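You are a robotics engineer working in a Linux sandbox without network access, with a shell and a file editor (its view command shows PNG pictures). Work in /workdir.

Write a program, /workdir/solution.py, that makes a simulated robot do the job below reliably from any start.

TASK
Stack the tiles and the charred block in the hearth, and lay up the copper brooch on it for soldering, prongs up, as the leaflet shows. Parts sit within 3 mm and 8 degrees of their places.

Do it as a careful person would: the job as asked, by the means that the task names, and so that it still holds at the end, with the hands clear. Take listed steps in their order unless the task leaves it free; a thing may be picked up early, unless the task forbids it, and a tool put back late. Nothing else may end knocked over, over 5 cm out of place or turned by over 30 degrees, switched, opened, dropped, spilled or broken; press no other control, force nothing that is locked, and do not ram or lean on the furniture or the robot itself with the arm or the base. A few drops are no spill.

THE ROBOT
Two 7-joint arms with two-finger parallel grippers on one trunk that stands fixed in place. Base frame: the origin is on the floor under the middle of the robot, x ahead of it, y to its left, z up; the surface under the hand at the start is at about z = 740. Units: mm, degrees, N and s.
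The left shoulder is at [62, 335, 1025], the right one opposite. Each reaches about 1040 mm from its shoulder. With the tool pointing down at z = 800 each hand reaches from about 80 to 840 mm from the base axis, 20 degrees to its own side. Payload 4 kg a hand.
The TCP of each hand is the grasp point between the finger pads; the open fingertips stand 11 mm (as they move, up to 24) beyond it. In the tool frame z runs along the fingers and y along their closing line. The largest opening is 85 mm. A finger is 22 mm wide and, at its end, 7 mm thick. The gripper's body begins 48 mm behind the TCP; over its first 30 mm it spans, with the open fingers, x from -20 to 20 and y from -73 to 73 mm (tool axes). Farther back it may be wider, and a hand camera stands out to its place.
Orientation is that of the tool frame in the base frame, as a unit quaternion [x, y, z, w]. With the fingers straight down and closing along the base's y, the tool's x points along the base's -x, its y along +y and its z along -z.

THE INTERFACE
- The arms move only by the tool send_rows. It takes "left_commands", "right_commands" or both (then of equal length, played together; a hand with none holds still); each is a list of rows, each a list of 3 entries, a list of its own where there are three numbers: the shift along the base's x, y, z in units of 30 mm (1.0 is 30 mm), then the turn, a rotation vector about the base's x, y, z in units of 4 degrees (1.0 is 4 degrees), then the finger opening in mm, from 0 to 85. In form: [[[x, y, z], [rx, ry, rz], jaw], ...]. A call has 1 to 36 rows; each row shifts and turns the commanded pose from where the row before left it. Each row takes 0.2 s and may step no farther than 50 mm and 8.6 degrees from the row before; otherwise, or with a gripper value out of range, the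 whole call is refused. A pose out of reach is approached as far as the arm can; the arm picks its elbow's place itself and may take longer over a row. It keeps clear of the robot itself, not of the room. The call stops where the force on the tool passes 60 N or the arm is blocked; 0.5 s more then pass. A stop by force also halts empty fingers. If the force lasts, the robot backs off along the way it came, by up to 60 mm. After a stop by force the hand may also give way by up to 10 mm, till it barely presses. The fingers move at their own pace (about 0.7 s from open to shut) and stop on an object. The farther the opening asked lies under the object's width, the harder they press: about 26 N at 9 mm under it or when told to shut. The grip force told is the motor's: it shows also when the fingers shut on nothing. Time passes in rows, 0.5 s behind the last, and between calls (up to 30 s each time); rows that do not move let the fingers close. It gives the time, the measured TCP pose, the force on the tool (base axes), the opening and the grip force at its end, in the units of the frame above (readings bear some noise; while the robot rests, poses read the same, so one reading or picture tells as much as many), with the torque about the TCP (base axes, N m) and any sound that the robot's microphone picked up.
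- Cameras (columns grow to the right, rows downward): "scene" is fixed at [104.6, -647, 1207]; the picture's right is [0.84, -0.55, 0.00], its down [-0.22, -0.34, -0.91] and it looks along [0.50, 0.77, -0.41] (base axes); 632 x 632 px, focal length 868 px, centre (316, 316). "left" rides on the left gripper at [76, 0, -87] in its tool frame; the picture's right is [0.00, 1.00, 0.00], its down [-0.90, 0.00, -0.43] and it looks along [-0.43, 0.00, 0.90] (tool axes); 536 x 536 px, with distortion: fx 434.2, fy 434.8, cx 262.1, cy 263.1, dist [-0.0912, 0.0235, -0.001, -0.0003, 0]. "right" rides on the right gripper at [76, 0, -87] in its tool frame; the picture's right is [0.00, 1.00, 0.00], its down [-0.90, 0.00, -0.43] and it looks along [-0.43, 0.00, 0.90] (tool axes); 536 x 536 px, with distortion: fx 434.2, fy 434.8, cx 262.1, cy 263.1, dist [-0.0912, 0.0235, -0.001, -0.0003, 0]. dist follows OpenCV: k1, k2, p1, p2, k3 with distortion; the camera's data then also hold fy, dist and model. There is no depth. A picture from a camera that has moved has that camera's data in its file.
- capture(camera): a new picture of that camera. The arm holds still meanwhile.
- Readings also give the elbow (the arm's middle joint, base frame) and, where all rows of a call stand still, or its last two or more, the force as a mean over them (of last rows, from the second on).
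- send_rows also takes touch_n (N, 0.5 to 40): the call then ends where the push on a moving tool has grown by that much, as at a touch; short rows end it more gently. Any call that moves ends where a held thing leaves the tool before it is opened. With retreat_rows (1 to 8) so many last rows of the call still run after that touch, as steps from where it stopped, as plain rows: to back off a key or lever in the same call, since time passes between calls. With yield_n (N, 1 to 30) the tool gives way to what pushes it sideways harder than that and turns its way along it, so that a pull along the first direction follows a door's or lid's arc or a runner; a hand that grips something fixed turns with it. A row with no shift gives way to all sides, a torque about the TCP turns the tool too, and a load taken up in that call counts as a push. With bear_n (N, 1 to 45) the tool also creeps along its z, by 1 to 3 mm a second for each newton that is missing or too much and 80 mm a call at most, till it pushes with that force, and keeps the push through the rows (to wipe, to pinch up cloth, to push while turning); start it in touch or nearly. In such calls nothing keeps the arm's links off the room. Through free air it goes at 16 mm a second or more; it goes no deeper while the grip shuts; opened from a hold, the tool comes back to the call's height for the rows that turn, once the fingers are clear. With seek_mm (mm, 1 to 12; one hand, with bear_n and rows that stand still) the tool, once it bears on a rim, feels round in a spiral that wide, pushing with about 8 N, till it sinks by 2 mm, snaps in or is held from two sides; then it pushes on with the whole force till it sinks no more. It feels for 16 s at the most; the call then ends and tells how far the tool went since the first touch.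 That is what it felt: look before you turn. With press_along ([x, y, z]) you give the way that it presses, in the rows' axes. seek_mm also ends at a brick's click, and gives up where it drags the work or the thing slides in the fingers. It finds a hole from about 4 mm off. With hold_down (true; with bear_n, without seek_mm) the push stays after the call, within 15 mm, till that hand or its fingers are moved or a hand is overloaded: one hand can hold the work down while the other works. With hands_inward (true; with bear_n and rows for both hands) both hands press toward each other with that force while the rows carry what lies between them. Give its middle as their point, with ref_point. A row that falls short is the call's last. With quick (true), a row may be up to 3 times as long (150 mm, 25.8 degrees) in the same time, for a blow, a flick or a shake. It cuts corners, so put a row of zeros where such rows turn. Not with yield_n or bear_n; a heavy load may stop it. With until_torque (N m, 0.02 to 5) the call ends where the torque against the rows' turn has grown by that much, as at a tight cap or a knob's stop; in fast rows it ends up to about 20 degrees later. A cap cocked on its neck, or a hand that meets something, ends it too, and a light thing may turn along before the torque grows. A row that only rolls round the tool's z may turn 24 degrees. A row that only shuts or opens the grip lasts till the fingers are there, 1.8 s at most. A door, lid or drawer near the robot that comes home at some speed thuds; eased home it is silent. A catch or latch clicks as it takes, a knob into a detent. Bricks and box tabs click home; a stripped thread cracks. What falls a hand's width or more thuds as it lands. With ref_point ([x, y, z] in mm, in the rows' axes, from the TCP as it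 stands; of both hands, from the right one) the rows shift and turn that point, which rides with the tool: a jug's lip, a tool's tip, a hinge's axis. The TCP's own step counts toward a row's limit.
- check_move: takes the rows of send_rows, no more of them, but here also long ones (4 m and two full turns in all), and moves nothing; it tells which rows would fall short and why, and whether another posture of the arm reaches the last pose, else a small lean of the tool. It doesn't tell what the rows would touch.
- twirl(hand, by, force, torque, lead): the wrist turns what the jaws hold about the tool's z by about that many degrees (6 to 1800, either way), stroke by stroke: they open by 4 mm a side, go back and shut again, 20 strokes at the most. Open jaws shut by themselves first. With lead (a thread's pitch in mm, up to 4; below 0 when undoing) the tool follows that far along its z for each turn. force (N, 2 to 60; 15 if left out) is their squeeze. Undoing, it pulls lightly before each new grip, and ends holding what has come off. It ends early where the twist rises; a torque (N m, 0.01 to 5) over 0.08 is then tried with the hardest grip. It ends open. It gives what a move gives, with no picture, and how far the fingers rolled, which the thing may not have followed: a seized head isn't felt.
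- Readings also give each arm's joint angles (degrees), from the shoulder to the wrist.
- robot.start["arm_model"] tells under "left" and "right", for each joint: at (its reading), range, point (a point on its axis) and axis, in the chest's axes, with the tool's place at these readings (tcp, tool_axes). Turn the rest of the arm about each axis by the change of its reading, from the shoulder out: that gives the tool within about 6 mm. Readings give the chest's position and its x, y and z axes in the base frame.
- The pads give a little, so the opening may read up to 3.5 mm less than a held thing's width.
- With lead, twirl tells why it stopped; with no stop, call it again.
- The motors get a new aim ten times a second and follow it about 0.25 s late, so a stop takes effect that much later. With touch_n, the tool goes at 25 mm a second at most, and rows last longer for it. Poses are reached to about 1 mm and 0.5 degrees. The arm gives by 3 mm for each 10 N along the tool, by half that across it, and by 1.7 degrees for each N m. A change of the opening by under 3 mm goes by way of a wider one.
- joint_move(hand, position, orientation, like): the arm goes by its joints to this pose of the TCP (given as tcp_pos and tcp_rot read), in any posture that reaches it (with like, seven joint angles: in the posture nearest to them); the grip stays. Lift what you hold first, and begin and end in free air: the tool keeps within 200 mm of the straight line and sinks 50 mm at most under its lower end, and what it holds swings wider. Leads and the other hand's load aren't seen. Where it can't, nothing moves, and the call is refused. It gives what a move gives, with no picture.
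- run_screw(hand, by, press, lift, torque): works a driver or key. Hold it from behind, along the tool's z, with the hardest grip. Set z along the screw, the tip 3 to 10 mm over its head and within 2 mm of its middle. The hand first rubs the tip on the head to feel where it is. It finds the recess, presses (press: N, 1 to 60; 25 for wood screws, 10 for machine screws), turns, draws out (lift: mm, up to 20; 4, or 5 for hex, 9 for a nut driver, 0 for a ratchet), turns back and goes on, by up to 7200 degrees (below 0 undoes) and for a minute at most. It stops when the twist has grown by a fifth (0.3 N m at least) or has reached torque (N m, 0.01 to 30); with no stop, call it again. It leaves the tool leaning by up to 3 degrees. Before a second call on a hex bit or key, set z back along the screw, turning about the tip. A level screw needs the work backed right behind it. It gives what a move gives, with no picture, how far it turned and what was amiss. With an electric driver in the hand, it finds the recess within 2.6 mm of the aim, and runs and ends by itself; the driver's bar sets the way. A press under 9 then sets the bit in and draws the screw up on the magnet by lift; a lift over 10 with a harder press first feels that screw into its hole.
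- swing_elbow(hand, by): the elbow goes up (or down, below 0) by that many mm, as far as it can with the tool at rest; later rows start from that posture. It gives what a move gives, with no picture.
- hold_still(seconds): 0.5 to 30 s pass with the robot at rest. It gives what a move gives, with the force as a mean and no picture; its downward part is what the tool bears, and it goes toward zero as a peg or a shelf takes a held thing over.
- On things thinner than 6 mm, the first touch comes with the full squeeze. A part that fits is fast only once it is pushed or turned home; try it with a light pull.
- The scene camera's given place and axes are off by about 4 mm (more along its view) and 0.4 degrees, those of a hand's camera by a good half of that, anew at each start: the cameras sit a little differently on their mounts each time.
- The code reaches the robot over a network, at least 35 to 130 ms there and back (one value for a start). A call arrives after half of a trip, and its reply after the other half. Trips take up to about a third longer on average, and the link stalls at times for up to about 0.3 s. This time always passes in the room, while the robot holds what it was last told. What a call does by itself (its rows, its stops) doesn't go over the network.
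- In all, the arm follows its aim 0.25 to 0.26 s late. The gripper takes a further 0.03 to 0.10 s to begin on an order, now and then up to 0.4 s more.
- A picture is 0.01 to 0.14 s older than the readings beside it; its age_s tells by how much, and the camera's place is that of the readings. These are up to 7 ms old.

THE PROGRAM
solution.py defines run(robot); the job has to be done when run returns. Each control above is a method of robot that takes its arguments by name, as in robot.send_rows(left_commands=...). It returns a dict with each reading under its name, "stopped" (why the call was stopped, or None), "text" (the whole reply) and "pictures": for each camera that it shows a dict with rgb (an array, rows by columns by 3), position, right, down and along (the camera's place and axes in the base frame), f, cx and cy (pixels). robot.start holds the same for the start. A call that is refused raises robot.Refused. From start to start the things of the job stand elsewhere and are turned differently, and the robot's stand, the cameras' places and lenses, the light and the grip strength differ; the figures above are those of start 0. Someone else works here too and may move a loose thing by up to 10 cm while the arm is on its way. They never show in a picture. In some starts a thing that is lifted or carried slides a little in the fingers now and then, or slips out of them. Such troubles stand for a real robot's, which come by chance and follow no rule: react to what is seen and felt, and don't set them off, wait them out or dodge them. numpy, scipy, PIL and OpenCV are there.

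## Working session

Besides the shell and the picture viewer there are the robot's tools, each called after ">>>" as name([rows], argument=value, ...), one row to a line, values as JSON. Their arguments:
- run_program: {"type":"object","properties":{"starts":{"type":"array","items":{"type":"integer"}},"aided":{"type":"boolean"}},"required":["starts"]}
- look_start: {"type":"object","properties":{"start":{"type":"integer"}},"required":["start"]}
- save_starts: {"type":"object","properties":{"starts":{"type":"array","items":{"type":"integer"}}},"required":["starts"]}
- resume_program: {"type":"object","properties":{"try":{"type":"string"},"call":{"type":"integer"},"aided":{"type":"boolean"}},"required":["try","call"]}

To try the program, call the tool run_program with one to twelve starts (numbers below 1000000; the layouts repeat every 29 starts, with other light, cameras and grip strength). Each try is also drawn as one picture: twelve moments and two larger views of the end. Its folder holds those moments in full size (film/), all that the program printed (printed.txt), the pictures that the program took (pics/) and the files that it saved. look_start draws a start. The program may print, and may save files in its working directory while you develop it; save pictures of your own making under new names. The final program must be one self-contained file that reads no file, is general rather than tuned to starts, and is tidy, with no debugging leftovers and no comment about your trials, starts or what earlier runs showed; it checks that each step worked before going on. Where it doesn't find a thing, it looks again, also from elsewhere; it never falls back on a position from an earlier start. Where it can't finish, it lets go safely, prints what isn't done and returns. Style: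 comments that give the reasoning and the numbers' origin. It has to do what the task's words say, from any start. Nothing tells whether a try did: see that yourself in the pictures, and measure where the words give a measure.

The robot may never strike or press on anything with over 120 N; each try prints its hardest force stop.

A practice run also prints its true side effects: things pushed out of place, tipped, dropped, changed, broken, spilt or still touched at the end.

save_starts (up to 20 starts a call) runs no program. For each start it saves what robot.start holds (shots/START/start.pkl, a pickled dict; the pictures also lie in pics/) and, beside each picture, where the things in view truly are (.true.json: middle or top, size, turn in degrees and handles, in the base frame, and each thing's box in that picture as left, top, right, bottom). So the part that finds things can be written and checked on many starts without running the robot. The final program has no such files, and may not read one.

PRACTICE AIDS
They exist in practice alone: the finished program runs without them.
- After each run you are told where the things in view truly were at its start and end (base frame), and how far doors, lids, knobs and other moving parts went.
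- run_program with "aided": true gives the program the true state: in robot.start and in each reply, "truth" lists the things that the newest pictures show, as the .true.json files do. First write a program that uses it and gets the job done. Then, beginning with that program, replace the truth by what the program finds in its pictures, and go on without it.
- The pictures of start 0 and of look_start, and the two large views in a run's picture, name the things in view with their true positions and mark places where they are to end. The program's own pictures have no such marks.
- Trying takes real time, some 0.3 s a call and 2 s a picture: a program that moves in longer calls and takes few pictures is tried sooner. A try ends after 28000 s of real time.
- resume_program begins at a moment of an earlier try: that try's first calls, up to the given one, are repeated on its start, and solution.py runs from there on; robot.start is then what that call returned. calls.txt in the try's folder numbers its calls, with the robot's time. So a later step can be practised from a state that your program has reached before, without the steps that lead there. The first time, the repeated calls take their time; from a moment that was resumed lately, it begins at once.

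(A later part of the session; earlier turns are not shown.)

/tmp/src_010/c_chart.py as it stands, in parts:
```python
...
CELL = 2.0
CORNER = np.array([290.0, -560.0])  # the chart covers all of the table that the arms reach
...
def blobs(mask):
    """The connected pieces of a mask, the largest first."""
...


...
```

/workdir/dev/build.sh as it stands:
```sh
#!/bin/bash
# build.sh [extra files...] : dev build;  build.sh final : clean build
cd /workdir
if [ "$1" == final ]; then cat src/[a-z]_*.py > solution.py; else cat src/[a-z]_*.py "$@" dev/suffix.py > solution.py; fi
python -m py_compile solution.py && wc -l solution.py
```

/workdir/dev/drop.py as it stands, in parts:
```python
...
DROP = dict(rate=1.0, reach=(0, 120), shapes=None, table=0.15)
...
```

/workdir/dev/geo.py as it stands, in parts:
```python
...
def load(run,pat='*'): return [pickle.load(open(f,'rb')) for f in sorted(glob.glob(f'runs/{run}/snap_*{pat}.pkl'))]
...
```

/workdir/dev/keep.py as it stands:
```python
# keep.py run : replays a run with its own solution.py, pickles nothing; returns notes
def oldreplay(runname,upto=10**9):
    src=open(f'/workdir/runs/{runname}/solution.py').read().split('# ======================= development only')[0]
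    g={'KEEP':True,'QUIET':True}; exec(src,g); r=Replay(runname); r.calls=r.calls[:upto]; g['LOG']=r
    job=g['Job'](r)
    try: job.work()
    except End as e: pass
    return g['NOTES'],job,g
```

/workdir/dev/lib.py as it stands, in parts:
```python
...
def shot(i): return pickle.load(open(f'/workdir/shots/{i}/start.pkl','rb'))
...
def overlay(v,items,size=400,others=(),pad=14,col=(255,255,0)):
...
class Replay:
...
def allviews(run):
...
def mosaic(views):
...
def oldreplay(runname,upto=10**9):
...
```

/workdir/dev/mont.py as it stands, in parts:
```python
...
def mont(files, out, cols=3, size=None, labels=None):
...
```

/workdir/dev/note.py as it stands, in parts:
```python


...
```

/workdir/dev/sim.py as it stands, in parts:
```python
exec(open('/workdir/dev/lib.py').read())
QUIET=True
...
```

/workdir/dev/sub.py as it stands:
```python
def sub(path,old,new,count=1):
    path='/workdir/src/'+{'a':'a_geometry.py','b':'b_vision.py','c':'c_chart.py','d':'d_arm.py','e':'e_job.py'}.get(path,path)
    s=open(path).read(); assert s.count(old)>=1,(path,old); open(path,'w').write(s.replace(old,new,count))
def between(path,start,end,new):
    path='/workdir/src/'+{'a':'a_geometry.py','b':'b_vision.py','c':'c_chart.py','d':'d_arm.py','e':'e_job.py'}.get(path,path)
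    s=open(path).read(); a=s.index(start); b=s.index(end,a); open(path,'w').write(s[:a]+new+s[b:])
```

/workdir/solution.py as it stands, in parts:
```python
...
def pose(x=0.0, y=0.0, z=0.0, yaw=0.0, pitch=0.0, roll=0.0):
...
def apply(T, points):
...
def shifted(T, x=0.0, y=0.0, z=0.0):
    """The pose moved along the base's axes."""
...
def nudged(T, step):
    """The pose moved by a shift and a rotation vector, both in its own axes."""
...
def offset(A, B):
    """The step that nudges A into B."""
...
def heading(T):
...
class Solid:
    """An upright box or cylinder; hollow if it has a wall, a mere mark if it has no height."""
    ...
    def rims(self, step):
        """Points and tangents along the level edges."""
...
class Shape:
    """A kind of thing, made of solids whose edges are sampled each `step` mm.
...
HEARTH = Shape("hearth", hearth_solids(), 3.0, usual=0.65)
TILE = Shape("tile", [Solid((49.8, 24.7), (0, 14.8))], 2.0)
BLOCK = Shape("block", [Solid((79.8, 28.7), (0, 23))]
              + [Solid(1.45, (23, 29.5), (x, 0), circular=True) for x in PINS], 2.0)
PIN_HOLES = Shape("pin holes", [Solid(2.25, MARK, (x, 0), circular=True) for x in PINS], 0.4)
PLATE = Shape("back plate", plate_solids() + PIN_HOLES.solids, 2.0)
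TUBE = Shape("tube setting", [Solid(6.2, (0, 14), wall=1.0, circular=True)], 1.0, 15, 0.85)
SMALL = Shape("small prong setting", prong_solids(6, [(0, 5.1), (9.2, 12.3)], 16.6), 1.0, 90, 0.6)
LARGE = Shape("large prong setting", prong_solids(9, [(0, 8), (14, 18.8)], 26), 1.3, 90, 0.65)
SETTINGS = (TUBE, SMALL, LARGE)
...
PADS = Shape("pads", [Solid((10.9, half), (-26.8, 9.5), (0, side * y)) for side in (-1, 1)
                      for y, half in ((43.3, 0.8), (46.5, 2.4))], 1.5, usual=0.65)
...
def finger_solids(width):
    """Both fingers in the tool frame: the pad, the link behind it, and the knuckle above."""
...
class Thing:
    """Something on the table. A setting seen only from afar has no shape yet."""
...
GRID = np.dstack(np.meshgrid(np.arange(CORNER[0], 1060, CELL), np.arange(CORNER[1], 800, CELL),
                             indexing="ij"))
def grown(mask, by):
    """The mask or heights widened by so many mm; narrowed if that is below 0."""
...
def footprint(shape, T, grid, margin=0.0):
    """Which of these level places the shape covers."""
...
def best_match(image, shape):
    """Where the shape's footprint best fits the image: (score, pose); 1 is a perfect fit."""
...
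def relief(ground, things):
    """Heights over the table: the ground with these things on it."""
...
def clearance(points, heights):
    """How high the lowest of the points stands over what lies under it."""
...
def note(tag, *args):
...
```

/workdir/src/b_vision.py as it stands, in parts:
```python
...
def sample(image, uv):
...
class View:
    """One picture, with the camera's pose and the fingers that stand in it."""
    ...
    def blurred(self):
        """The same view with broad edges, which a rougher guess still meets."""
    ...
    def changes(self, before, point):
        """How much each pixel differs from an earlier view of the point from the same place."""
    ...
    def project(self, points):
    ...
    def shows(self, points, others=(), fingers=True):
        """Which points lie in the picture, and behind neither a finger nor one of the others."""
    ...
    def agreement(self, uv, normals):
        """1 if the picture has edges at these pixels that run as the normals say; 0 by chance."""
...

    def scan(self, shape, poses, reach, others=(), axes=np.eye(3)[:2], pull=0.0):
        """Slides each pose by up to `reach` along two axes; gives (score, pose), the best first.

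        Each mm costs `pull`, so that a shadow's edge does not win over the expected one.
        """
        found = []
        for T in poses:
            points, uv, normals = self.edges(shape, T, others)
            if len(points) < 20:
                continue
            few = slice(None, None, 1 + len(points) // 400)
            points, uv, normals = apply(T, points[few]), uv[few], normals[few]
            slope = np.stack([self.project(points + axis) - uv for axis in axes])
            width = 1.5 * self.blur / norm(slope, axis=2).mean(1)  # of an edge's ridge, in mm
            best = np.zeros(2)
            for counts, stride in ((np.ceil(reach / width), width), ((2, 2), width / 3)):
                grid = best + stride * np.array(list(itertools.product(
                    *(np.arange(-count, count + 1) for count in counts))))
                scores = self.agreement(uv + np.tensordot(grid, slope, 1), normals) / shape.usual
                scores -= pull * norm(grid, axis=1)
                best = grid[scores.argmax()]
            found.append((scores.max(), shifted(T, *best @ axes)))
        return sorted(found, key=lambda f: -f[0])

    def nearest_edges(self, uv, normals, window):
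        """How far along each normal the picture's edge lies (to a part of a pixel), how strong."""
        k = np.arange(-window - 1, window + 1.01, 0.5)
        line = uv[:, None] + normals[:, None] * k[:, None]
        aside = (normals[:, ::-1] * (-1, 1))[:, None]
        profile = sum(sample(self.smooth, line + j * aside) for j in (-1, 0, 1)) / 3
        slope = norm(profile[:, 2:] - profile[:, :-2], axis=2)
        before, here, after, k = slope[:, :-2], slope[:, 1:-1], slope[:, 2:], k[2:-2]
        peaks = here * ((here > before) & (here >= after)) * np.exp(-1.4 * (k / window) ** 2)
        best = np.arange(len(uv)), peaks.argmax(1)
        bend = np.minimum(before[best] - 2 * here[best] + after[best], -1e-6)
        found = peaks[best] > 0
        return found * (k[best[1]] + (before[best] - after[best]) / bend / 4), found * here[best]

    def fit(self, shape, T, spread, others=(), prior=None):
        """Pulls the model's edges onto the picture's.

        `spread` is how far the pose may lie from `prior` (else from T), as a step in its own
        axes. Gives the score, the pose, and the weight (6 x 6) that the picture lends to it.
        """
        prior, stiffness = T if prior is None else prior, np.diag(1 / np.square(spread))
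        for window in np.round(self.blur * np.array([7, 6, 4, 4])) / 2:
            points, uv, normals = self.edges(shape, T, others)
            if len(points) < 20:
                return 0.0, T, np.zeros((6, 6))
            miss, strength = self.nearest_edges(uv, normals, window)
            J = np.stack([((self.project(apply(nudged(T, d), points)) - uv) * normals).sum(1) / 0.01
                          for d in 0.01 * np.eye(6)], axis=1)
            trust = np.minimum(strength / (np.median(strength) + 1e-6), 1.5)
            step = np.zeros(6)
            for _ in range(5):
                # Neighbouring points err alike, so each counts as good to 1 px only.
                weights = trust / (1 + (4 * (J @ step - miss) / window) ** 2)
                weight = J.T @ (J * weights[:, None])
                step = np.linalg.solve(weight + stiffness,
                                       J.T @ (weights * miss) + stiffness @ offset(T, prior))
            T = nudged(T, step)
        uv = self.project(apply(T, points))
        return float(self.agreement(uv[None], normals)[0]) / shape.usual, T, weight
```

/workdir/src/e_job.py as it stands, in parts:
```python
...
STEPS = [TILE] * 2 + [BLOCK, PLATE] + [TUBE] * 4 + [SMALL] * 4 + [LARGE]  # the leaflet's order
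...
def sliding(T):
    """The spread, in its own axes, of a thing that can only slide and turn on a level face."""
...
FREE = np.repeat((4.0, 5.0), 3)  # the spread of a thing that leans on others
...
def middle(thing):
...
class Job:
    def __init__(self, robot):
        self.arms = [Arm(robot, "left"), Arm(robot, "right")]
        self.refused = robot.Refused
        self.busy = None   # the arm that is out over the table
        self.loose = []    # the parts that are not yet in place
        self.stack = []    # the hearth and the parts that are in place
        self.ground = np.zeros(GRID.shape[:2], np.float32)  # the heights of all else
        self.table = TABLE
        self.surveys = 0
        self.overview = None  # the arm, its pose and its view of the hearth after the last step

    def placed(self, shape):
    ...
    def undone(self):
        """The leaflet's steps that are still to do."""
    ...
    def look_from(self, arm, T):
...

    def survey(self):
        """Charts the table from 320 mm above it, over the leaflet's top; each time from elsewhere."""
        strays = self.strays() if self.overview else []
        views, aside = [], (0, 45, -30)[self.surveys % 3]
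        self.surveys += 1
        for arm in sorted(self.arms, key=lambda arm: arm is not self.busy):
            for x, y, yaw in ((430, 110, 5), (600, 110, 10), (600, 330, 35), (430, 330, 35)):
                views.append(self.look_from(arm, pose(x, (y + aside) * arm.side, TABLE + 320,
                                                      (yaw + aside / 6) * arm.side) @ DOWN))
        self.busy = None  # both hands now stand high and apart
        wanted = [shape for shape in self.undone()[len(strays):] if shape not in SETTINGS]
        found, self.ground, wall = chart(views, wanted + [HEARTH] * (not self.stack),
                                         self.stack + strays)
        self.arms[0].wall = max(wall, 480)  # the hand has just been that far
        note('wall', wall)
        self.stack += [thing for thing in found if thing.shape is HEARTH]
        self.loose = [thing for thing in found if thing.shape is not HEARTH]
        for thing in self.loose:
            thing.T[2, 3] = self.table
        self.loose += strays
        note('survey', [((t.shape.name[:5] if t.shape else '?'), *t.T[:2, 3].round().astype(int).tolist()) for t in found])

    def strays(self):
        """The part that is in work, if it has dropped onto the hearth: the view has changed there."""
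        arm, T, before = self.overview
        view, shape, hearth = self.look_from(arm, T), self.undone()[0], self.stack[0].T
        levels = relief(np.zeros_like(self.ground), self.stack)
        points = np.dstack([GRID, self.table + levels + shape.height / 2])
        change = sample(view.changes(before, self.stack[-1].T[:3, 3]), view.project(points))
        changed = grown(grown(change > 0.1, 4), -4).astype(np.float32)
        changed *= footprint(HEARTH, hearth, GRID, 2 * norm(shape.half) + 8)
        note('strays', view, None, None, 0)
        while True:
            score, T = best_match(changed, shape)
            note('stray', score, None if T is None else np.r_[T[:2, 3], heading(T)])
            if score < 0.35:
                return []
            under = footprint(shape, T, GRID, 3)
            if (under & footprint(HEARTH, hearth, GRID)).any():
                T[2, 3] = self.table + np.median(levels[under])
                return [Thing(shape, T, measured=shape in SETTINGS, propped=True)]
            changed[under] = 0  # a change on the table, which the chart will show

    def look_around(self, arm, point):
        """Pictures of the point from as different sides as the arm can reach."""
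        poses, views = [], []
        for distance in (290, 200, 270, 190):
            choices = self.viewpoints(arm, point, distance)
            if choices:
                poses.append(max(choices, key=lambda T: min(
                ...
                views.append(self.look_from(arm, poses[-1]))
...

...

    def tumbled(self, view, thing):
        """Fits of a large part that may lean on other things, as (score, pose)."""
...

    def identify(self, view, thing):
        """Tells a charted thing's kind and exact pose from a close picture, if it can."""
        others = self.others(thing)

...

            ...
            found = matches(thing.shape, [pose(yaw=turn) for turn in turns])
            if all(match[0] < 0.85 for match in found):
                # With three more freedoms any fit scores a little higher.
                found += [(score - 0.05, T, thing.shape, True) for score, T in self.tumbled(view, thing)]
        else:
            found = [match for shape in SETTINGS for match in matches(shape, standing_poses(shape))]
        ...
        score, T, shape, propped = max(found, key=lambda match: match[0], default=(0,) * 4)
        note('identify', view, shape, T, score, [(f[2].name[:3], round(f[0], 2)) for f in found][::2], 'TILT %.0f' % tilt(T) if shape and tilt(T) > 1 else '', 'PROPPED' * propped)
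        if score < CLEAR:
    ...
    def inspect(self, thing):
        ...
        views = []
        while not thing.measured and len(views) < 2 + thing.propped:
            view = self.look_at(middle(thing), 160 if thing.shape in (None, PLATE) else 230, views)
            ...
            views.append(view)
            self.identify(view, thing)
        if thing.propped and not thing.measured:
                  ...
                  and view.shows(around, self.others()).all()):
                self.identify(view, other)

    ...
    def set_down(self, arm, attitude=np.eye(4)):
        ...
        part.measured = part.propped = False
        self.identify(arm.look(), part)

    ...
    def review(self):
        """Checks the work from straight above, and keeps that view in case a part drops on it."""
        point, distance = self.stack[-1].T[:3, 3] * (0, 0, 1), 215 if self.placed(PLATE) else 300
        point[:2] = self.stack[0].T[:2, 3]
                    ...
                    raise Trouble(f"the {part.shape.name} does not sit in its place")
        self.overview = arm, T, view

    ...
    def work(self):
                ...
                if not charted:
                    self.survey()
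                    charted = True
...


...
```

View /workdir/view/a.png

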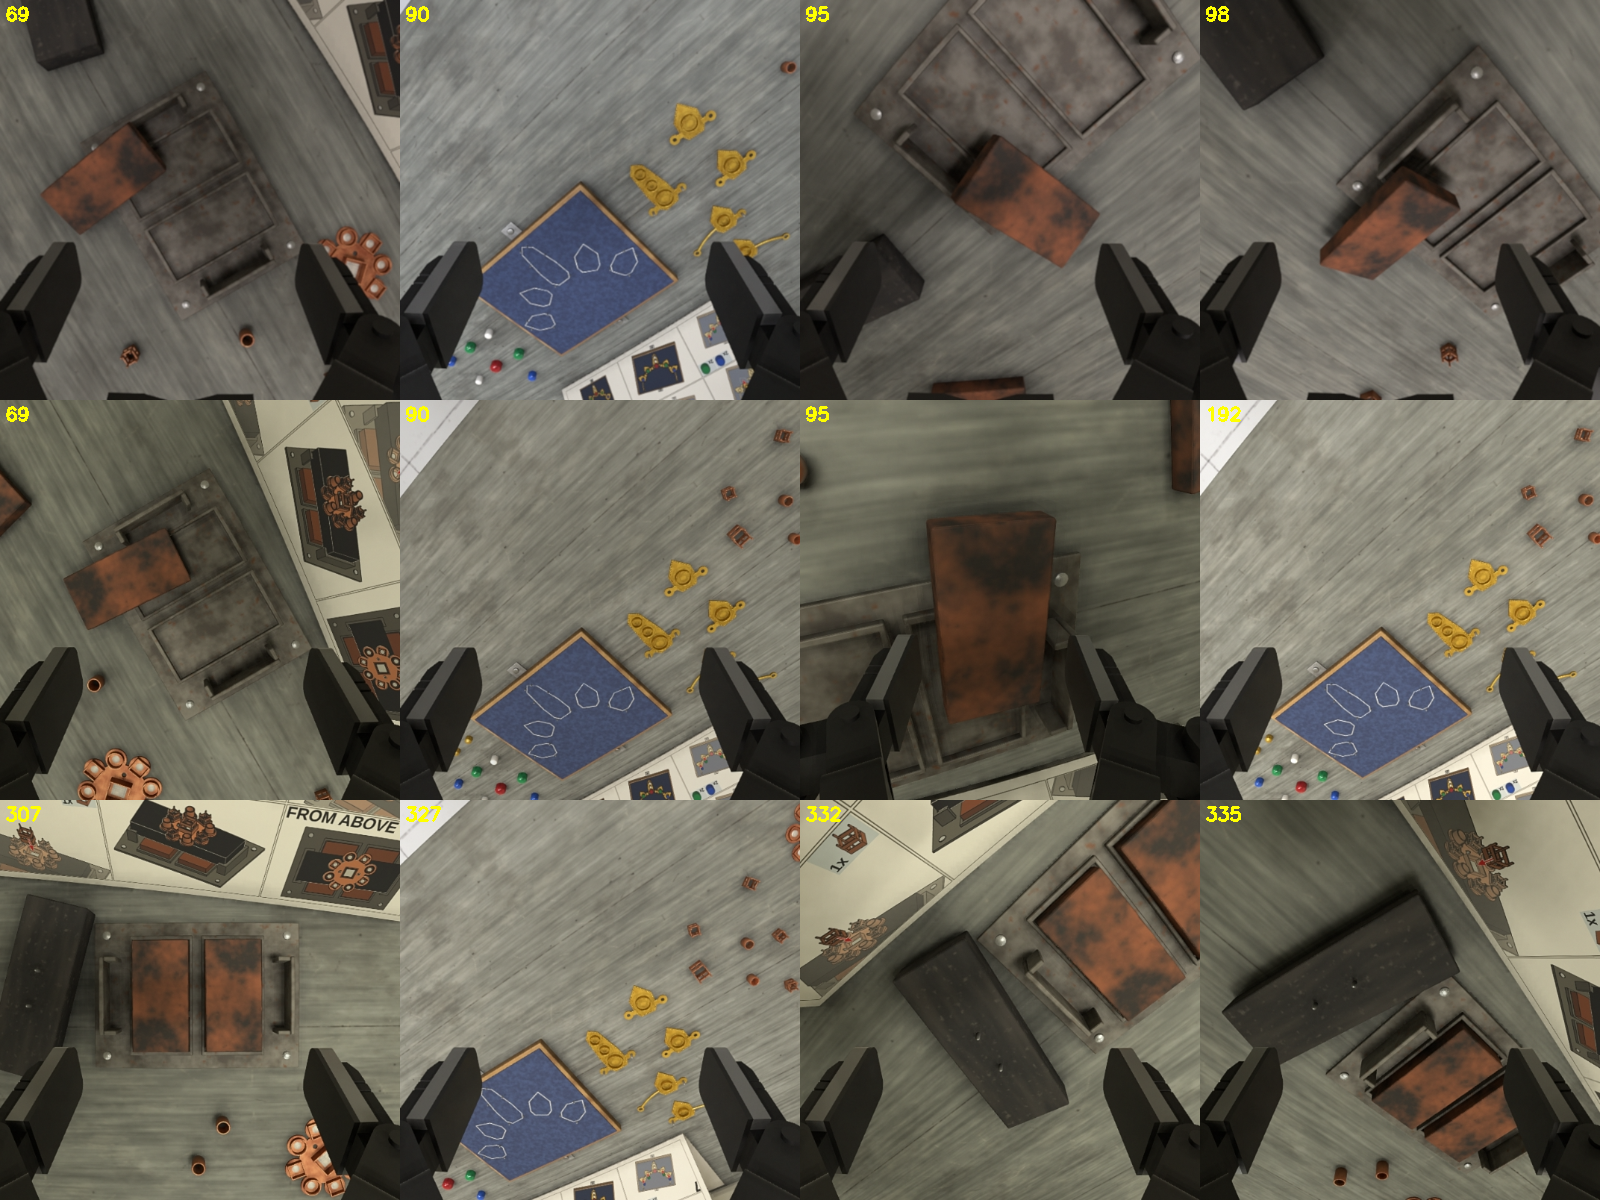

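```bash
cd /workdir; cat > /tmp/v2.py <<'E'
exec(open('/workdir/dev/lib.py').read())
ims=[]; pairs=[]
for run in ('011_start3','011_start0'):
    N,job,g=oldreplay(run,75 if run.endswith('3') else 310)
    last=None
    for n in N:
        if n[1]=='strays': pairs.append((run,n[0]))
print(pairs)
E
grep -n "REVIEW\|strays" runs/011_start*/notes.txt | cut -c1-70 | head -30
cat > /tmp/v2.py <<'E'
exec(open('/workdir/dev/lib.py').read())
import re
ims=[]
for run,pick in (('011_start3',[69]),('011_start0',[69,241,307])):
    vs={v.call:v for v in allviews(run)}; before=None
    for line in open(f'runs/{run}/notes.txt'):
        w=line.split()
        if w[1]=='REVIEW': before=vs[int(w[0])]
        if w[1]=='strays' and int(w[0]) in pick:
            v=vs[int(w[0])]; ch=v.changes(before,np.array([660,70,745.]))
            ims+=[before.rgb.astype(np.uint8)[:,:,::-1].copy(),v.rgb.astype(np.uint8)[:,:,::-1].copy(),cv2.applyColorMap(np.clip(ch*600,0,255).astype(np.uint8),cv2.COLORMAP_TURBO)]
mont(ims,'view/a.png',6,260)
E
timeout 300 python /tmp/v2.py
```

```text
runs/011_start0/notes.txt:50: 53 REVIEW left
runs/011_start0/notes.txt:59: 69 strays
runs/011_start0/notes.txt:68:103 strays
runs/011_start0/notes.txt:77:137 strays
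runs/011_start0/notes.txt:88:171 strays
runs/011_start0/notes.txt:116:225 REVIEW left
runs/011_start0/notes.txt:126:241 strays
runs/011_start0/notes.txt:154:293 REVIEW left
runs/011_start0/notes.txt:166:307 strays
runs/011_start0/notes.txt:175:339 strays
runs/011_start0/notes.txt:183:371 strays
runs/011_start0/notes.txt:192:403 strays
runs/011_start3/notes.txt:52: 54 REVIEW left
runs/011_start3/notes.txt:61: 69 strays
runs/011_start3/notes.txt:72:102 strays
runs/011_start3/notes.txt:82:135 strays
runs/011_start3/notes.txt:92:168 strays
```

View /workdir/view/a.png

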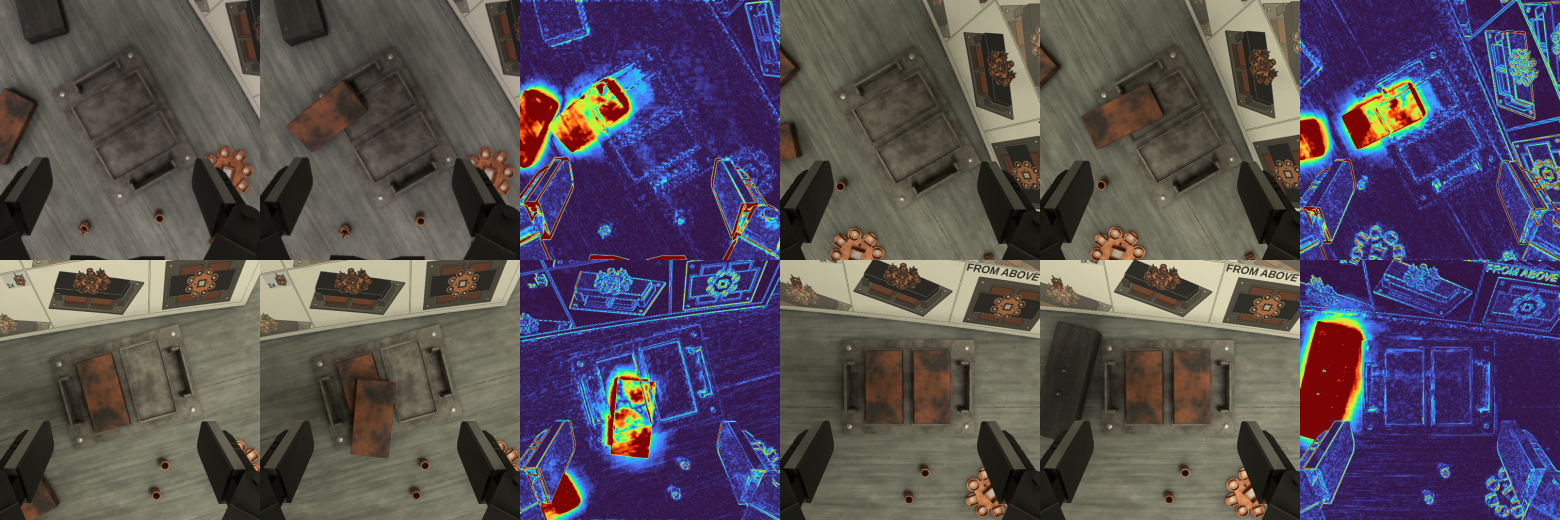

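```bash
cd /workdir; grep -h " identify " runs/010_*/notes.txt | awk '{for(i=1;i<=NF;i++) if($i ~ /^s=/) print $3, substr($i,3)}' | python -c "
import sys,collections
d=collections.defaultdict(list)
for l in sys.stdin:
    a,b=l.split(); d[a].append(float(b))
for k,v in d.items(): print(k,len(v),sorted(v)[:8],sorted(v)[len(v)//2])"
grep -n "\.scan(\|\.fit(" src/*.py | cut -c1-150
```

```text
tile 29 [0.9, 0.93, 0.98, 0.98, 0.99, 1.01, 1.02, 1.02] 1.04
block 15 [0.88, 0.88, 0.91, 0.92, 0.92, 0.94, 0.97, 0.99] 0.99
back 13 [0.87, 0.93, 0.94, 0.94, 0.94, 0.96, 0.96, 0.97] 0.96
tube 49 [0.16, 0.19, 0.3, 0.8, 0.88, 0.91, 0.91, 0.93] 0.98
small 64 [0.23, 0.71, 0.73, 0.74, 0.75, 0.77, 0.77, 0.77] 0.89
large 21 [0.89, 0.9, 0.93, 0.96, 0.96, 0.96, 0.97, 0.97] 1.0
src/e_job.py:286:                    best = view.scan(PADS, guesses, 6, axes=view.fingers.T[:3, :2].T)
src/e_job.py:290:                    best = view.scan(HEARTH, guesses, 10)
src/e_job.py:292:                score, T, weight = view.fit(shape, best[0][1], spread) if best else (0, 0, 0)
src/e_job.py:314:        best = [rough.fit(shape, T, FREE, others)[1]
src/e_job.py:315:                for _, T in rough.scan(shape, guesses, 16, others)[:12]]
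src/e_job.py:316:        return [view.fit(shape, T, FREE, others)[:2] for T in best]
src/e_job.py:325:            best = view.scan(shape, [origin @ T for T in poses], reach, others)[:2]
src/e_job.py:326:            return [(*view.fit(shape, T, sliding(T), others)[:2], shape, False) for _, T in best]
src/e_job.py:343:            holes = view.scan(PIN_HOLES, turned([T], (0, 90)), 0.4, [Thing(PLATE, T)])
src/e_job.py:393:        for _, T in view.scan(thing.shape, guesses, reach, others, pull=0.03)[:1]:
src/e_job.py:394:            score, T, _ = view.fit(thing.shape, T, spread, others, prior=thing.T)
src/e_job.py:554:        for _, T in view.scan(part.shape, guesses, 5, others, axes=expected[:3, 1:3].T)[:1]:
src/e_job.py:555:            score, T, _ = view.fit(part.shape, T, (0.3, 0.3, 0.5, 0.5, 3, 1), others, expected)
```

```bash
cd /workdir; cat > /tmp/ed.py <<'E'
exec(open('/workdir/dev/sub.py').read())
between('b','    def scan(self','    def nearest_edges','')
s=open('/workdir/src/b_vision.py').read()
s=s[:s.index('    def fit(self')]
s+='''    def misses(self, shape, T, others, window):
        """For each edge point: how far the picture's edge lies, the trust in that, and how the
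        point moves as the pose is nudged."""
        points, uv, normals = self.edges(shape, T, others)
        if len(points) < FEW:
            return np.zeros((0, 8))
        miss, strength = self.nearest_edges(uv, normals, window)
        slopes = [((self.project(apply(nudged(T, step), points)) - uv) * normals).sum(1) / 0.01
                  for step in 0.01 * np.eye(6)]
        trust = np.minimum(strength / (np.median(strength) + 1e-6), 1.5)
        return np.column_stack([miss, trust, *slopes])


FEW = 20  # fewer edge points than this may agree with a picture by chance


def scan(views, shape, poses, reach, others=(), axes=np.eye(3)[:2], pull=0.0):
    """Slides each pose by up to `reach` along the axes; gives (score, pose), the best first.

    Each mm costs `pull`, so that a shadow's edge does not win over the expected one.
    """
    found = []
    for T in poses:
        outlines = []
        for view in views:
            edges = view.edges(shape, T, others)
            points, uv, normals = (e[::1 + len(views) * len(e) // 400] for e in edges)
            if len(points) >= FEW:
                slope = np.stack([view.project(apply(T, points) + axis) - uv for axis in axes])
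                outlines.append((view, uv, normals, slope))
        if not outlines:
            continue
        speed = np.mean([norm(slope, axis=2).mean(1) for *_, slope in outlines], axis=0)
        width, best = 1.5 * views[0].blur / speed, np.zeros(len(axes))  # an edge's ridge, in mm
        for counts, stride in ((np.ceil(reach / width), width), ([2] * len(axes), width / 3)):
            grid = best + stride * np.stack(np.meshgrid(
                *(np.arange(-count, count + 1) for count in counts)), axis=-1).reshape(-1, len(axes))
            scores = np.mean([view.agreement(uv + np.tensordot(grid, slope, 1), normals)
                              for view, uv, normals, slope in outlines], axis=0)
            scores = scores / shape.usual - pull * norm(grid, axis=1)
            best = grid[scores.argmax()]
        found.append((scores.max(), shifted(T, *best @ axes)))
    return sorted(found, key=lambda match: -match[0])


def fit(views, shape, T, spread, others=(), prior=None):
    """Pulls the model's edges onto those of the pictures.

    `spread` is how far the pose may lie from `prior` (else from T), as a step in its own axes.
    Gives the score, the pose, and the weight (6 x 6) that the pictures lend to it.
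    """
    prior, stiffness = T if prior is None else prior, np.diag(1 / np.square(spread))
    for window in np.round(views[0].blur * np.array([7, 6, 4, 4])) / 2:
        rows = np.vstack([view.misses(shape, T, others, window) for view in views])
        if not len(rows):
            return 0.0, T, np.zeros((6, 6))
        miss, trust, J, step = rows[:, 0], rows[:, 1], rows[:, 2:], np.zeros(6)
        for _ in range(5):
            # Neighbouring points err alike, so each counts as good to 1 px only.
            weights = trust / (1 + (4 * (J @ step - miss) / window) ** 2)
            weight = J.T @ (J * weights[:, None])
            step = np.linalg.solve(weight + stiffness,
                                   J.T @ (weights * miss) + stiffness @ offset(T, prior))
        T = nudged(T, step)
    outlines = [(view, *view.edges(shape, T, others)[1:]) for view in views]
    total = sum(len(uv) * view.agreement(uv[None], normals)[0]
                for view, uv, normals in outlines if len(uv))
    return total / max(FEW, sum(len(uv) for _, uv, _ in outlines)) / shape.usual, T, weight
'''
open('/workdir/src/b_vision.py','w').write(s)
sub('e','view.scan(PADS,','scan([view], PADS,')
sub('e','view.scan(HEARTH,','scan([view], HEARTH,')
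sub('e','view.fit(shape, best[0][1]','fit([view], shape, best[0][1]')
sub('e','view.scan(thing.shape,','scan([view], thing.shape,')
sub('e','view.fit(thing.shape,','fit([view], thing.shape,')
sub('e','view.scan(part.shape,','scan([view], part.shape,')
sub('e','view.fit(part.shape,','fit([view], part.shape,')
between('e','    def tumbled(self','    def identify','''    def tumbled(self, views, thing):
        """Fits of a large part that may lean on other things, as (score, pose)."""
        shape, others, rough = thing.shape, self.others(thing), [view.blurred() for view in views]
        heights, guesses = self.heights(0, thing), []
        # Steps that move the far corners by about the 3 mm over which a blurred edge draws.
        spans = {TILE: ((14, 9), (24, 9), (48, 9)), BLOCK: ((12, 11), (16, 9), (40, 9)),
                 PLATE: ((42, 15), (32, 9), (32, 9))}[shape]
        for angles in itertools.product(*(np.linspace(-most, most, n) for most, n in spans)):
            T = thing.T @ pose(0, 0, 0, *angles)
            guesses.append(shifted(T, z=-clearance(apply(T, shape.rims[:, :3]), heights)))
        best = [fit(rough, shape, T, FREE, others)[1]
                for _, T in scan(rough, shape, guesses, 11, others, np.eye(3))[:8]]
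        return [fit(views, shape, T, FREE, others)[:2] for T in best]

''')
sub('e','def identify(self, view, thing):','def identify(self, views, thing):')
sub('e','from a close picture, if it can','from close pictures, if it can')
sub('e','view.scan(shape, [origin','scan(views, shape, [origin')
sub('e','view.fit(shape, T, sliding(T)','fit(views, shape, T, sliding(T)')
sub('e','''            if all(match[0] < 0.85 for match in found):
''','''            if all(match[0] < 0.85 for match in found):
                if len(views) < 3:  # from one side, a tilt is easily taken for a shift
                    return False
''')
sub('e','self.tumbled(view, thing)','self.tumbled(views, thing)')
sub('e',"note('identify', view,","note('identify', views[-1],")
sub('e','view.scan(PIN_HOLES','scan(views, PIN_HOLES')
sub('e','len(views) < 2 + thing.propped','len(views) < (3 if thing.shape else 2)')
sub('e','self.identify(view, thing)','self.identify(views, thing)')
sub('e','self.identify(view, other)','self.identify([view], other)')
sub('e','self.identify(arm.look(), part)','self.identify([arm.look()], part)')
E
python /tmp/ed.py; grep -n "def strays" -A22 src/e_job.py >/dev/null
cat > /tmp/ed.py <<'E'
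exec(open('/workdir/dev/sub.py').read())
between('e','    def strays(self','    def look_around','''    def strays(self):
        """The part in work, if it has dropped onto the hearth: the view has changed there."""
        arm, T, before, loose = self.overview
        view, shape, hearth = self.look_from(arm, T), self.undone()[0], self.stack[0].T
        levels = self.table + relief(np.zeros_like(self.ground), self.stack)
        points = np.dstack([GRID, levels + shape.height / 2])
        # A part changes its pixels by over 0.2; its shadow does by less, an edge only thinly.
        change = sample(view.changes(before, self.stack[-1].T[:3, 3]), view.project(points))
        changed = grown(grown(grown(change > 0.2, 4), -6), 2).astype(np.float32)
        # Nothing is known of what is out of view, nor of where the part was taken from.
        changed[~view.shows(points.reshape(-1, 3)).reshape(changed.shape) | grown(loose, 10)] = 0.2
        changed *= footprint(HEARTH, hearth, GRID, 2 * norm(shape.half) + 8)
        note('strays', view, None, None, 0)
        while True:
            score, T = best_match(changed, shape)
            note('stray', score, None if T is None else np.r_[T[:2, 3], heading(T)])
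            if score < 0.35:
                return []
            under = footprint(shape, T, GRID, 3)
            if (under & footprint(HEARTH, hearth, GRID)).any():
                T[2, 3] = np.median(levels[under])
                return [Thing(shape, T, measured=shape in SETTINGS, propped=True)]
            changed[under] = 0  # a change on the table, which the chart will show

''')
sub('e','self.overview = arm, T, view','self.overview = arm, T, view, relief(np.zeros_like(self.ground), self.loose) > 0')
sub('e','215 if self.placed(PLATE) else 300','215 if self.placed(PLATE) else 350')
E
python /tmp/ed.py
cat > dev/straylib.py <<'E'
exec(open('/workdir/dev/lib.py').read())
def convert(g,obj):
    """things/views from an old run's namespace into the current one"""
    shapes={s.name:s for s in (HEARTH,TILE,BLOCK,PLATE,TUBE,SMALL,LARGE)}
    if isinstance(obj,g['Thing']):
        t=Thing(shapes.get(obj.shape.name,obj.shape) if obj.shape else None,obj.T.copy(),obj.measured,obj.propped); t.seat=obj.seat; return t
    return View(obj.picture,obj.T,Thing(Shape('fingers',[Solid(s.half,s.z,s.frame[:2,3]) for s in obj.fingers.shape.solids],30),obj.fingers.T))
def harvest(run,first_only=True):
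    """replays a run with its own source; gives the cases: before/after views, state, later close views"""
    f=f'/workdir/runs/{run}/cases.pkl'
    if os.path.exists(f): return pickle.load(open(f,'rb'))
    src=open(f'/workdir/runs/{run}/solution.py').read().split('# ======================= development only')[0]
    g={'KEEP':True,'QUIET':True}; exec(src,g); r=Replay(run); g['LOG']=r; J=g['Job']; cases=[]; st={}
    def pack(v): return dict(picture=v.picture,T=v.T,tool=v.fingers.T,width=2*abs(v.fingers.shape.solids[0].frame[1,3])-7)
    def things(ts): return [(t.shape.name if t.shape else None,t.T.copy(),t.measured) for t in ts]
    review,strays,look=J.review,J.strays,g['Arm'].look
    def _review(s): review(s); st['loose']=things(s.loose)
    def _strays(s):
        c=dict(n=r.n,before=pack(s.overview[2]),loose=st['loose'],stack=things(s.stack),table=s.table,views=[]); cases.append(c); st['c']=c
        return strays(s)
    def _look(s):
        v=look(s)
        if 'c' in st and len(st['c']['views'])<16: st['c']['views'].append(pack(v))
        return v
    J.review,J.strays,g['Arm'].look=_review,_strays,_look
    try: J(r).work()
    except End as e: print(e)
    pickle.dump(cases,open(f,'wb')); return cases
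SH={s.name:s for s in (HEARTH,TILE,BLOCK,PLATE,TUBE,SMALL,LARGE)}
def unview(p): return View(p['picture'],p['T'],Thing(Shape('fingers',finger_solids(p['width']),30),p['tool']))
def setup(c):
    class R: start=shot(0); Refused=Exception
    job=Job(R); job.table=c['table']; job.stack=[Thing(SH[n],T,m) for n,T,m in c['stack']]
    loose=[Thing(SH.get(n),T,m) for n,T,m in c['loose']]
    job.overview=(None,None,unview(c['before']),relief(np.zeros_like(job.ground),loose)>0)
    job.look_from=lambda *a: unview(c['views'][0])
    return job
E
cat > /tmp/t1.py <<'E'
exec(open('/workdir/dev/straylib.py').read())
print(len(harvest(sys.argv[1])))
E
(timeout 500 python /tmp/t1.py 011_start0 &  timeout 500 python /tmp/t1.py 011_start3; wait)
```

```text
Looking again, since test drop.
Looking again, since the dropped tile could not be measured.
Looking again, since the dropped tile could not be measured.
Looking again, since the dropped tile could not be measured.
Looking again, since the dropped tile could not be measured.
Not done: tile, tile, block, back plate, tube setting, tube setting, tube setting, tube setting, small prong setting, small prong setting, small prong setting, small prong setting, large prong setting
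4
Looking again, since test drop.
Looking again, since the tile is no longer where it was.
Looking again, since the tile is no longer where it was.
Looking again, since the tile is no longer where it was.
Looking again, since test drop.
Looking again, since test drop.
Looking again, since the dropped block could not be measured.
Looking again, since the dropped block could not be measured.
Looking again, since the dropped block could not be measured.
Looking again, since the dropped block could not be measured.
Not done: block, back plate, tube setting, tube setting, tube setting, tube setting, small prong setting, small prong setting, small prong setting, small prong setting, large prong setting
9
```

```bash
cd /workdir; cat > /tmp/t2.py <<'E'
exec(open('/workdir/dev/straylib.py').read())
ims=[]
for run,k,idx in (('011_start3',0,(9,10,11)),('011_start0',0,(9,10,9)),('011_start0',4,(9,10,9)),('011_start0',5,(9,10,11))):
    c=harvest(run)[k]; job=setup(c); st=job.strays()
    if not st: continue
    views=[unview(c['views'][i]) for i in idx]; t=time.time(); job.loose=st
    print(job.identify(views,st[0]), middle(st[0]), round(time.time()-t))
    ims+=[overlay(v,[(st[0].shape,st[0].T)],380,job.others(st[0])) for v in views]
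mont(ims,'view/a.png',3)
E
timeout 500 python /tmp/t2.py
```

```text
  0 strays
  0 stray 0.6196084 [560. 180.   5.]
  0 identify tile [551.15 173.5  756.76   5.45] s=0.91 [('til', np.float64(0.38)), ('til', np.float64(0.91)), ('til', np.float64(0.91)), ('til', np.float64(0.91)), ('til', np.float64(0.44))] TILT 21 PROPPED
True [550.14 171.   763.64] 24
  0 strays
  0 stray 0.6442881 [622. 122. 175.]
  0 identify tile [614.43 112.54 749.13 176.12] s=0.88 [('til', np.float64(0.57)), ('til', np.float64(0.6)), ('til', np.float64(0.68)), ('til', np.float64(0.52)), ('til', np.float64(0.88))]  PROPPED
True [614.5  112.49 756.52] 42
  0 strays
  0 stray 0.57706153 [612. 114.  30.]
  0 identify tile [622.89 106.42 799.96  15.27] s=0.24 [('til', np.float64(0.13)), ('til', np.float64(0.16)), ('til', np.float64(0.24)), ('til', np.float64(0.12)), ('til', np.float64(0.1))] TILT 40 PROPPED
False [612.   114.   752.22] 38
  0 strays
  0 stray 0.61049694 [686. 216. 170.]
  0 stray 0.31701297 [670. 158. 170.]
```

```bash
cd /workdir; cat > /tmp/t3.py <<'E'
exec(open('/workdir/dev/straylib.py').read())
ims=[]
for run,k in (('011_start3',0),('011_start0',0),('011_start0',4),('011_start0',5)):
    c=harvest(run)[k]; job=setup(c); got=[]
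    bm=best_match
    def best_match(image,shape): got.append(image.copy()); return bm(image,shape)
    st=job.strays(); best_match=bm
    h=job.stack[0].T; i,j=((h[:2,3]-CORNER)/CELL).astype(int); sl=np.s_[i-90:i+90,j-90:j+110]
    v=unview(c['views'][0]); a=mosaic([v]); b=np.dstack([got[0]*255]*3).astype(np.uint8)
    for t in st:
        m=footprint(t.shape,t.T,GRID); a[m&~grown(m,-2)]=(0,255,0); b[m&~grown(m,-2)]=(0,255,0)
    ims+=[a[sl][::-1,::-1].copy(),b[sl][::-1,::-1].copy()]
mont(ims,'view/a.png',4,380)
E
timeout 500 python /tmp/t3.py >/dev/null
```

```text
(no output)
```

View /workdir/view/a.png

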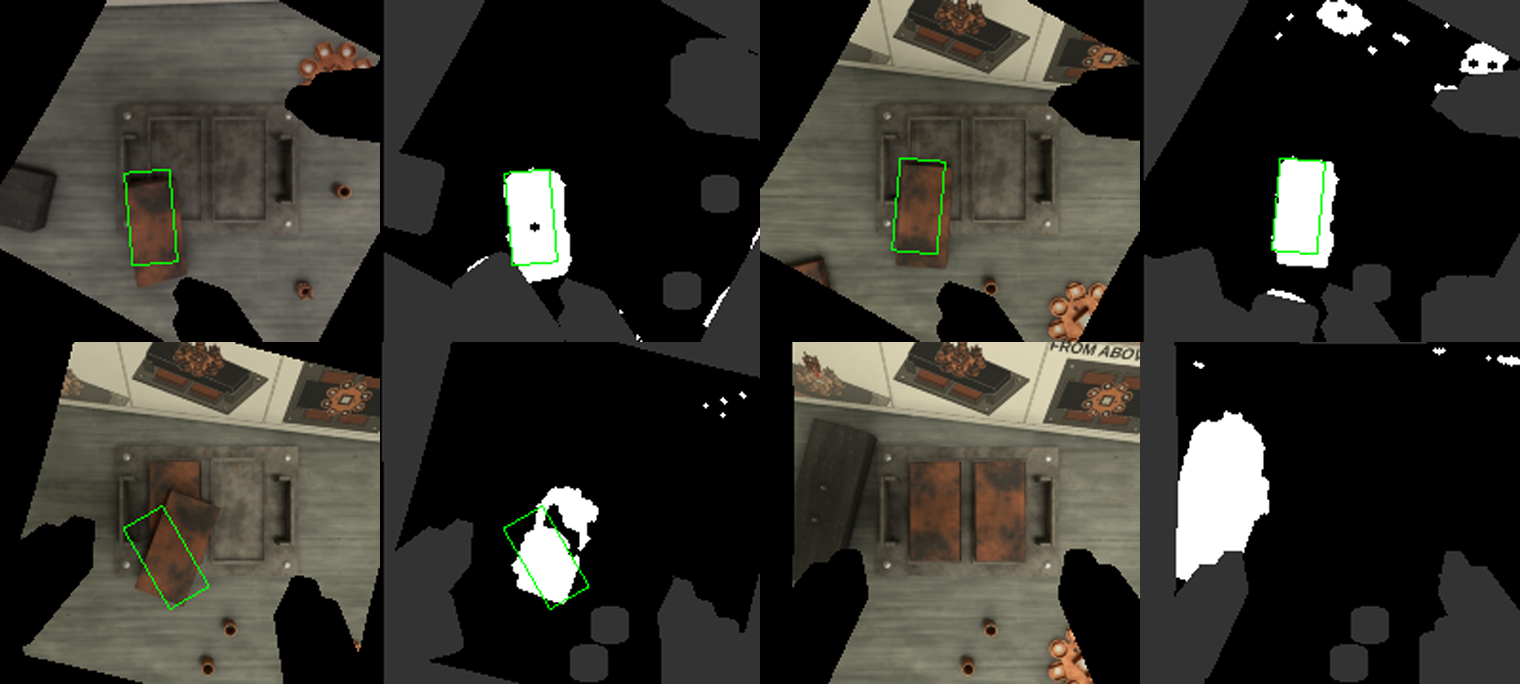

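```bash
cd /workdir; cat > /tmp/ed.py <<'E'
exec(open('/workdir/dev/sub.py').read())
between('e','        changed = grown(grown(grown(change > 0.2','    def look_around','''        changed = grown(grown(grown(change > 0.2, 4), -6), 2)
        # Nothing is known of what is out of view, nor of where the part was taken from.
        changed &= view.shows(points.reshape(-1, 3)).reshape(changed.shape) & ~grown(loose, 10)
        note('strays', view, None, None, 0, [int(p.sum() * 4) for p in blobs(changed) if (p & footprint(HEARTH, hearth, GRID)).any()])
        for piece in blobs(changed):
            if piece.sum() * CELL ** 2 < 4 * shape.half.prod() / 3:
                break
            if (piece & footprint(HEARTH, hearth, GRID)).any():
                xy, sides, yaw = cv2.minAreaRect(GRID[piece].astype(np.float32))
                T = pose(*xy, np.median(levels[piece]), yaw + 90 * (sides[0] < sides[1]))
                note('stray', T[:3, 3], heading(T), np.array(sides))
                return [Thing(shape, T, measured=shape in SETTINGS, propped=True)]
        return []

''')
sub('e','''    def survey(self):
        """Charts the table from 320 mm above it, over the leaflet's top; each time from elsewhere."""
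        strays = self.strays() if self.overview else []
        views, aside = [], (0, 45, -30)[self.surveys % 3]
        self.surveys += 1
''','''    def survey(self, failures):
        """Charts the table from 320 mm above it, over the leaflet's top; each time from elsewhere."""
        # A change on the hearth that has led nowhere twice may be no part, so it is once left out.
        strays = self.strays() if self.overview and failures != 3 else []
        views, aside = [], (0, 45, -30)[failures % 3]
''')
sub('e','        self.surveys = 0\n','')
sub('e','self.survey()','self.survey(failures)')
sub('e',"round(f[0], 2)","round(float(f[0]), 2)")
E
python /tmp/ed.py; timeout 500 python /tmp/t2.py
```

```text
  0 strays [6668]
  0 stray [552.41 173.85 745.04] 4.51398801803589 [119.47  66.06]
  0 identify tile [551.16 173.5  756.76   5.44] s=0.91 [('til', 0.38), ('til', 0.91), ('til', 0.91), ('til', 0.91), ('til', 0.91)] TILT 21 PROPPED
True [550.14 170.99 763.64] 24
  0 strays [6676]
  0 stray [615.66 115.37 744.56] 175.1009063720703 [ 64.62 114.1 ]
  0 identify tile [614.82 113.32 748.1  175.11] s=0.74 [('til', 0.57), ('til', 0.55), ('til', 0.59), ('til', 0.45), ('til', 0.67)] TILT 4 PROPPED
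True [614.57 112.82 755.47] 42
  0 strays [6040]
  0 stray [629.07 104.17 748.31] 158.19859313964847 [ 66.48 119.96]
  0 identify tile [625.83  98.09 758.1  159.34] s=0.80 [('til', 0.58), ('til', 0.79), ('til', 0.79), ('til', 0.59), ('til', 0.79)] TILT 1 PROPPED
True [625.76  97.96 765.49] 38
  0 strays [12376]
  0 stray [677.   202.   740.28] 0.0 [178.  96.]
  0 identify block [667.4  214.53 740.13 -14.76] s=0.93 [('blo', 0.32), ('blo', 0.71), ('blo', 0.93), ('blo', 0.72), ('blo', 0.4)]  PROPPED
True [667.34 214.4  754.87] 33
```

```bash
cd /workdir; cat > dev/dropA.py <<'E'
DROP.update(shapes=('ti', 'pi', 'bl', 'ba'), reach=(0, 90), table=0.0)
del STEPS[4:]
E
cat > dev/dropB.py <<'E'
DROP.update(shapes=('tu', 'sm', 'la'), reach=(0, 110), table=0.1)
E
dev/build.sh dev/note.py dev/drop.py dev/dropA.py
```

```text
1571 solution.py
```

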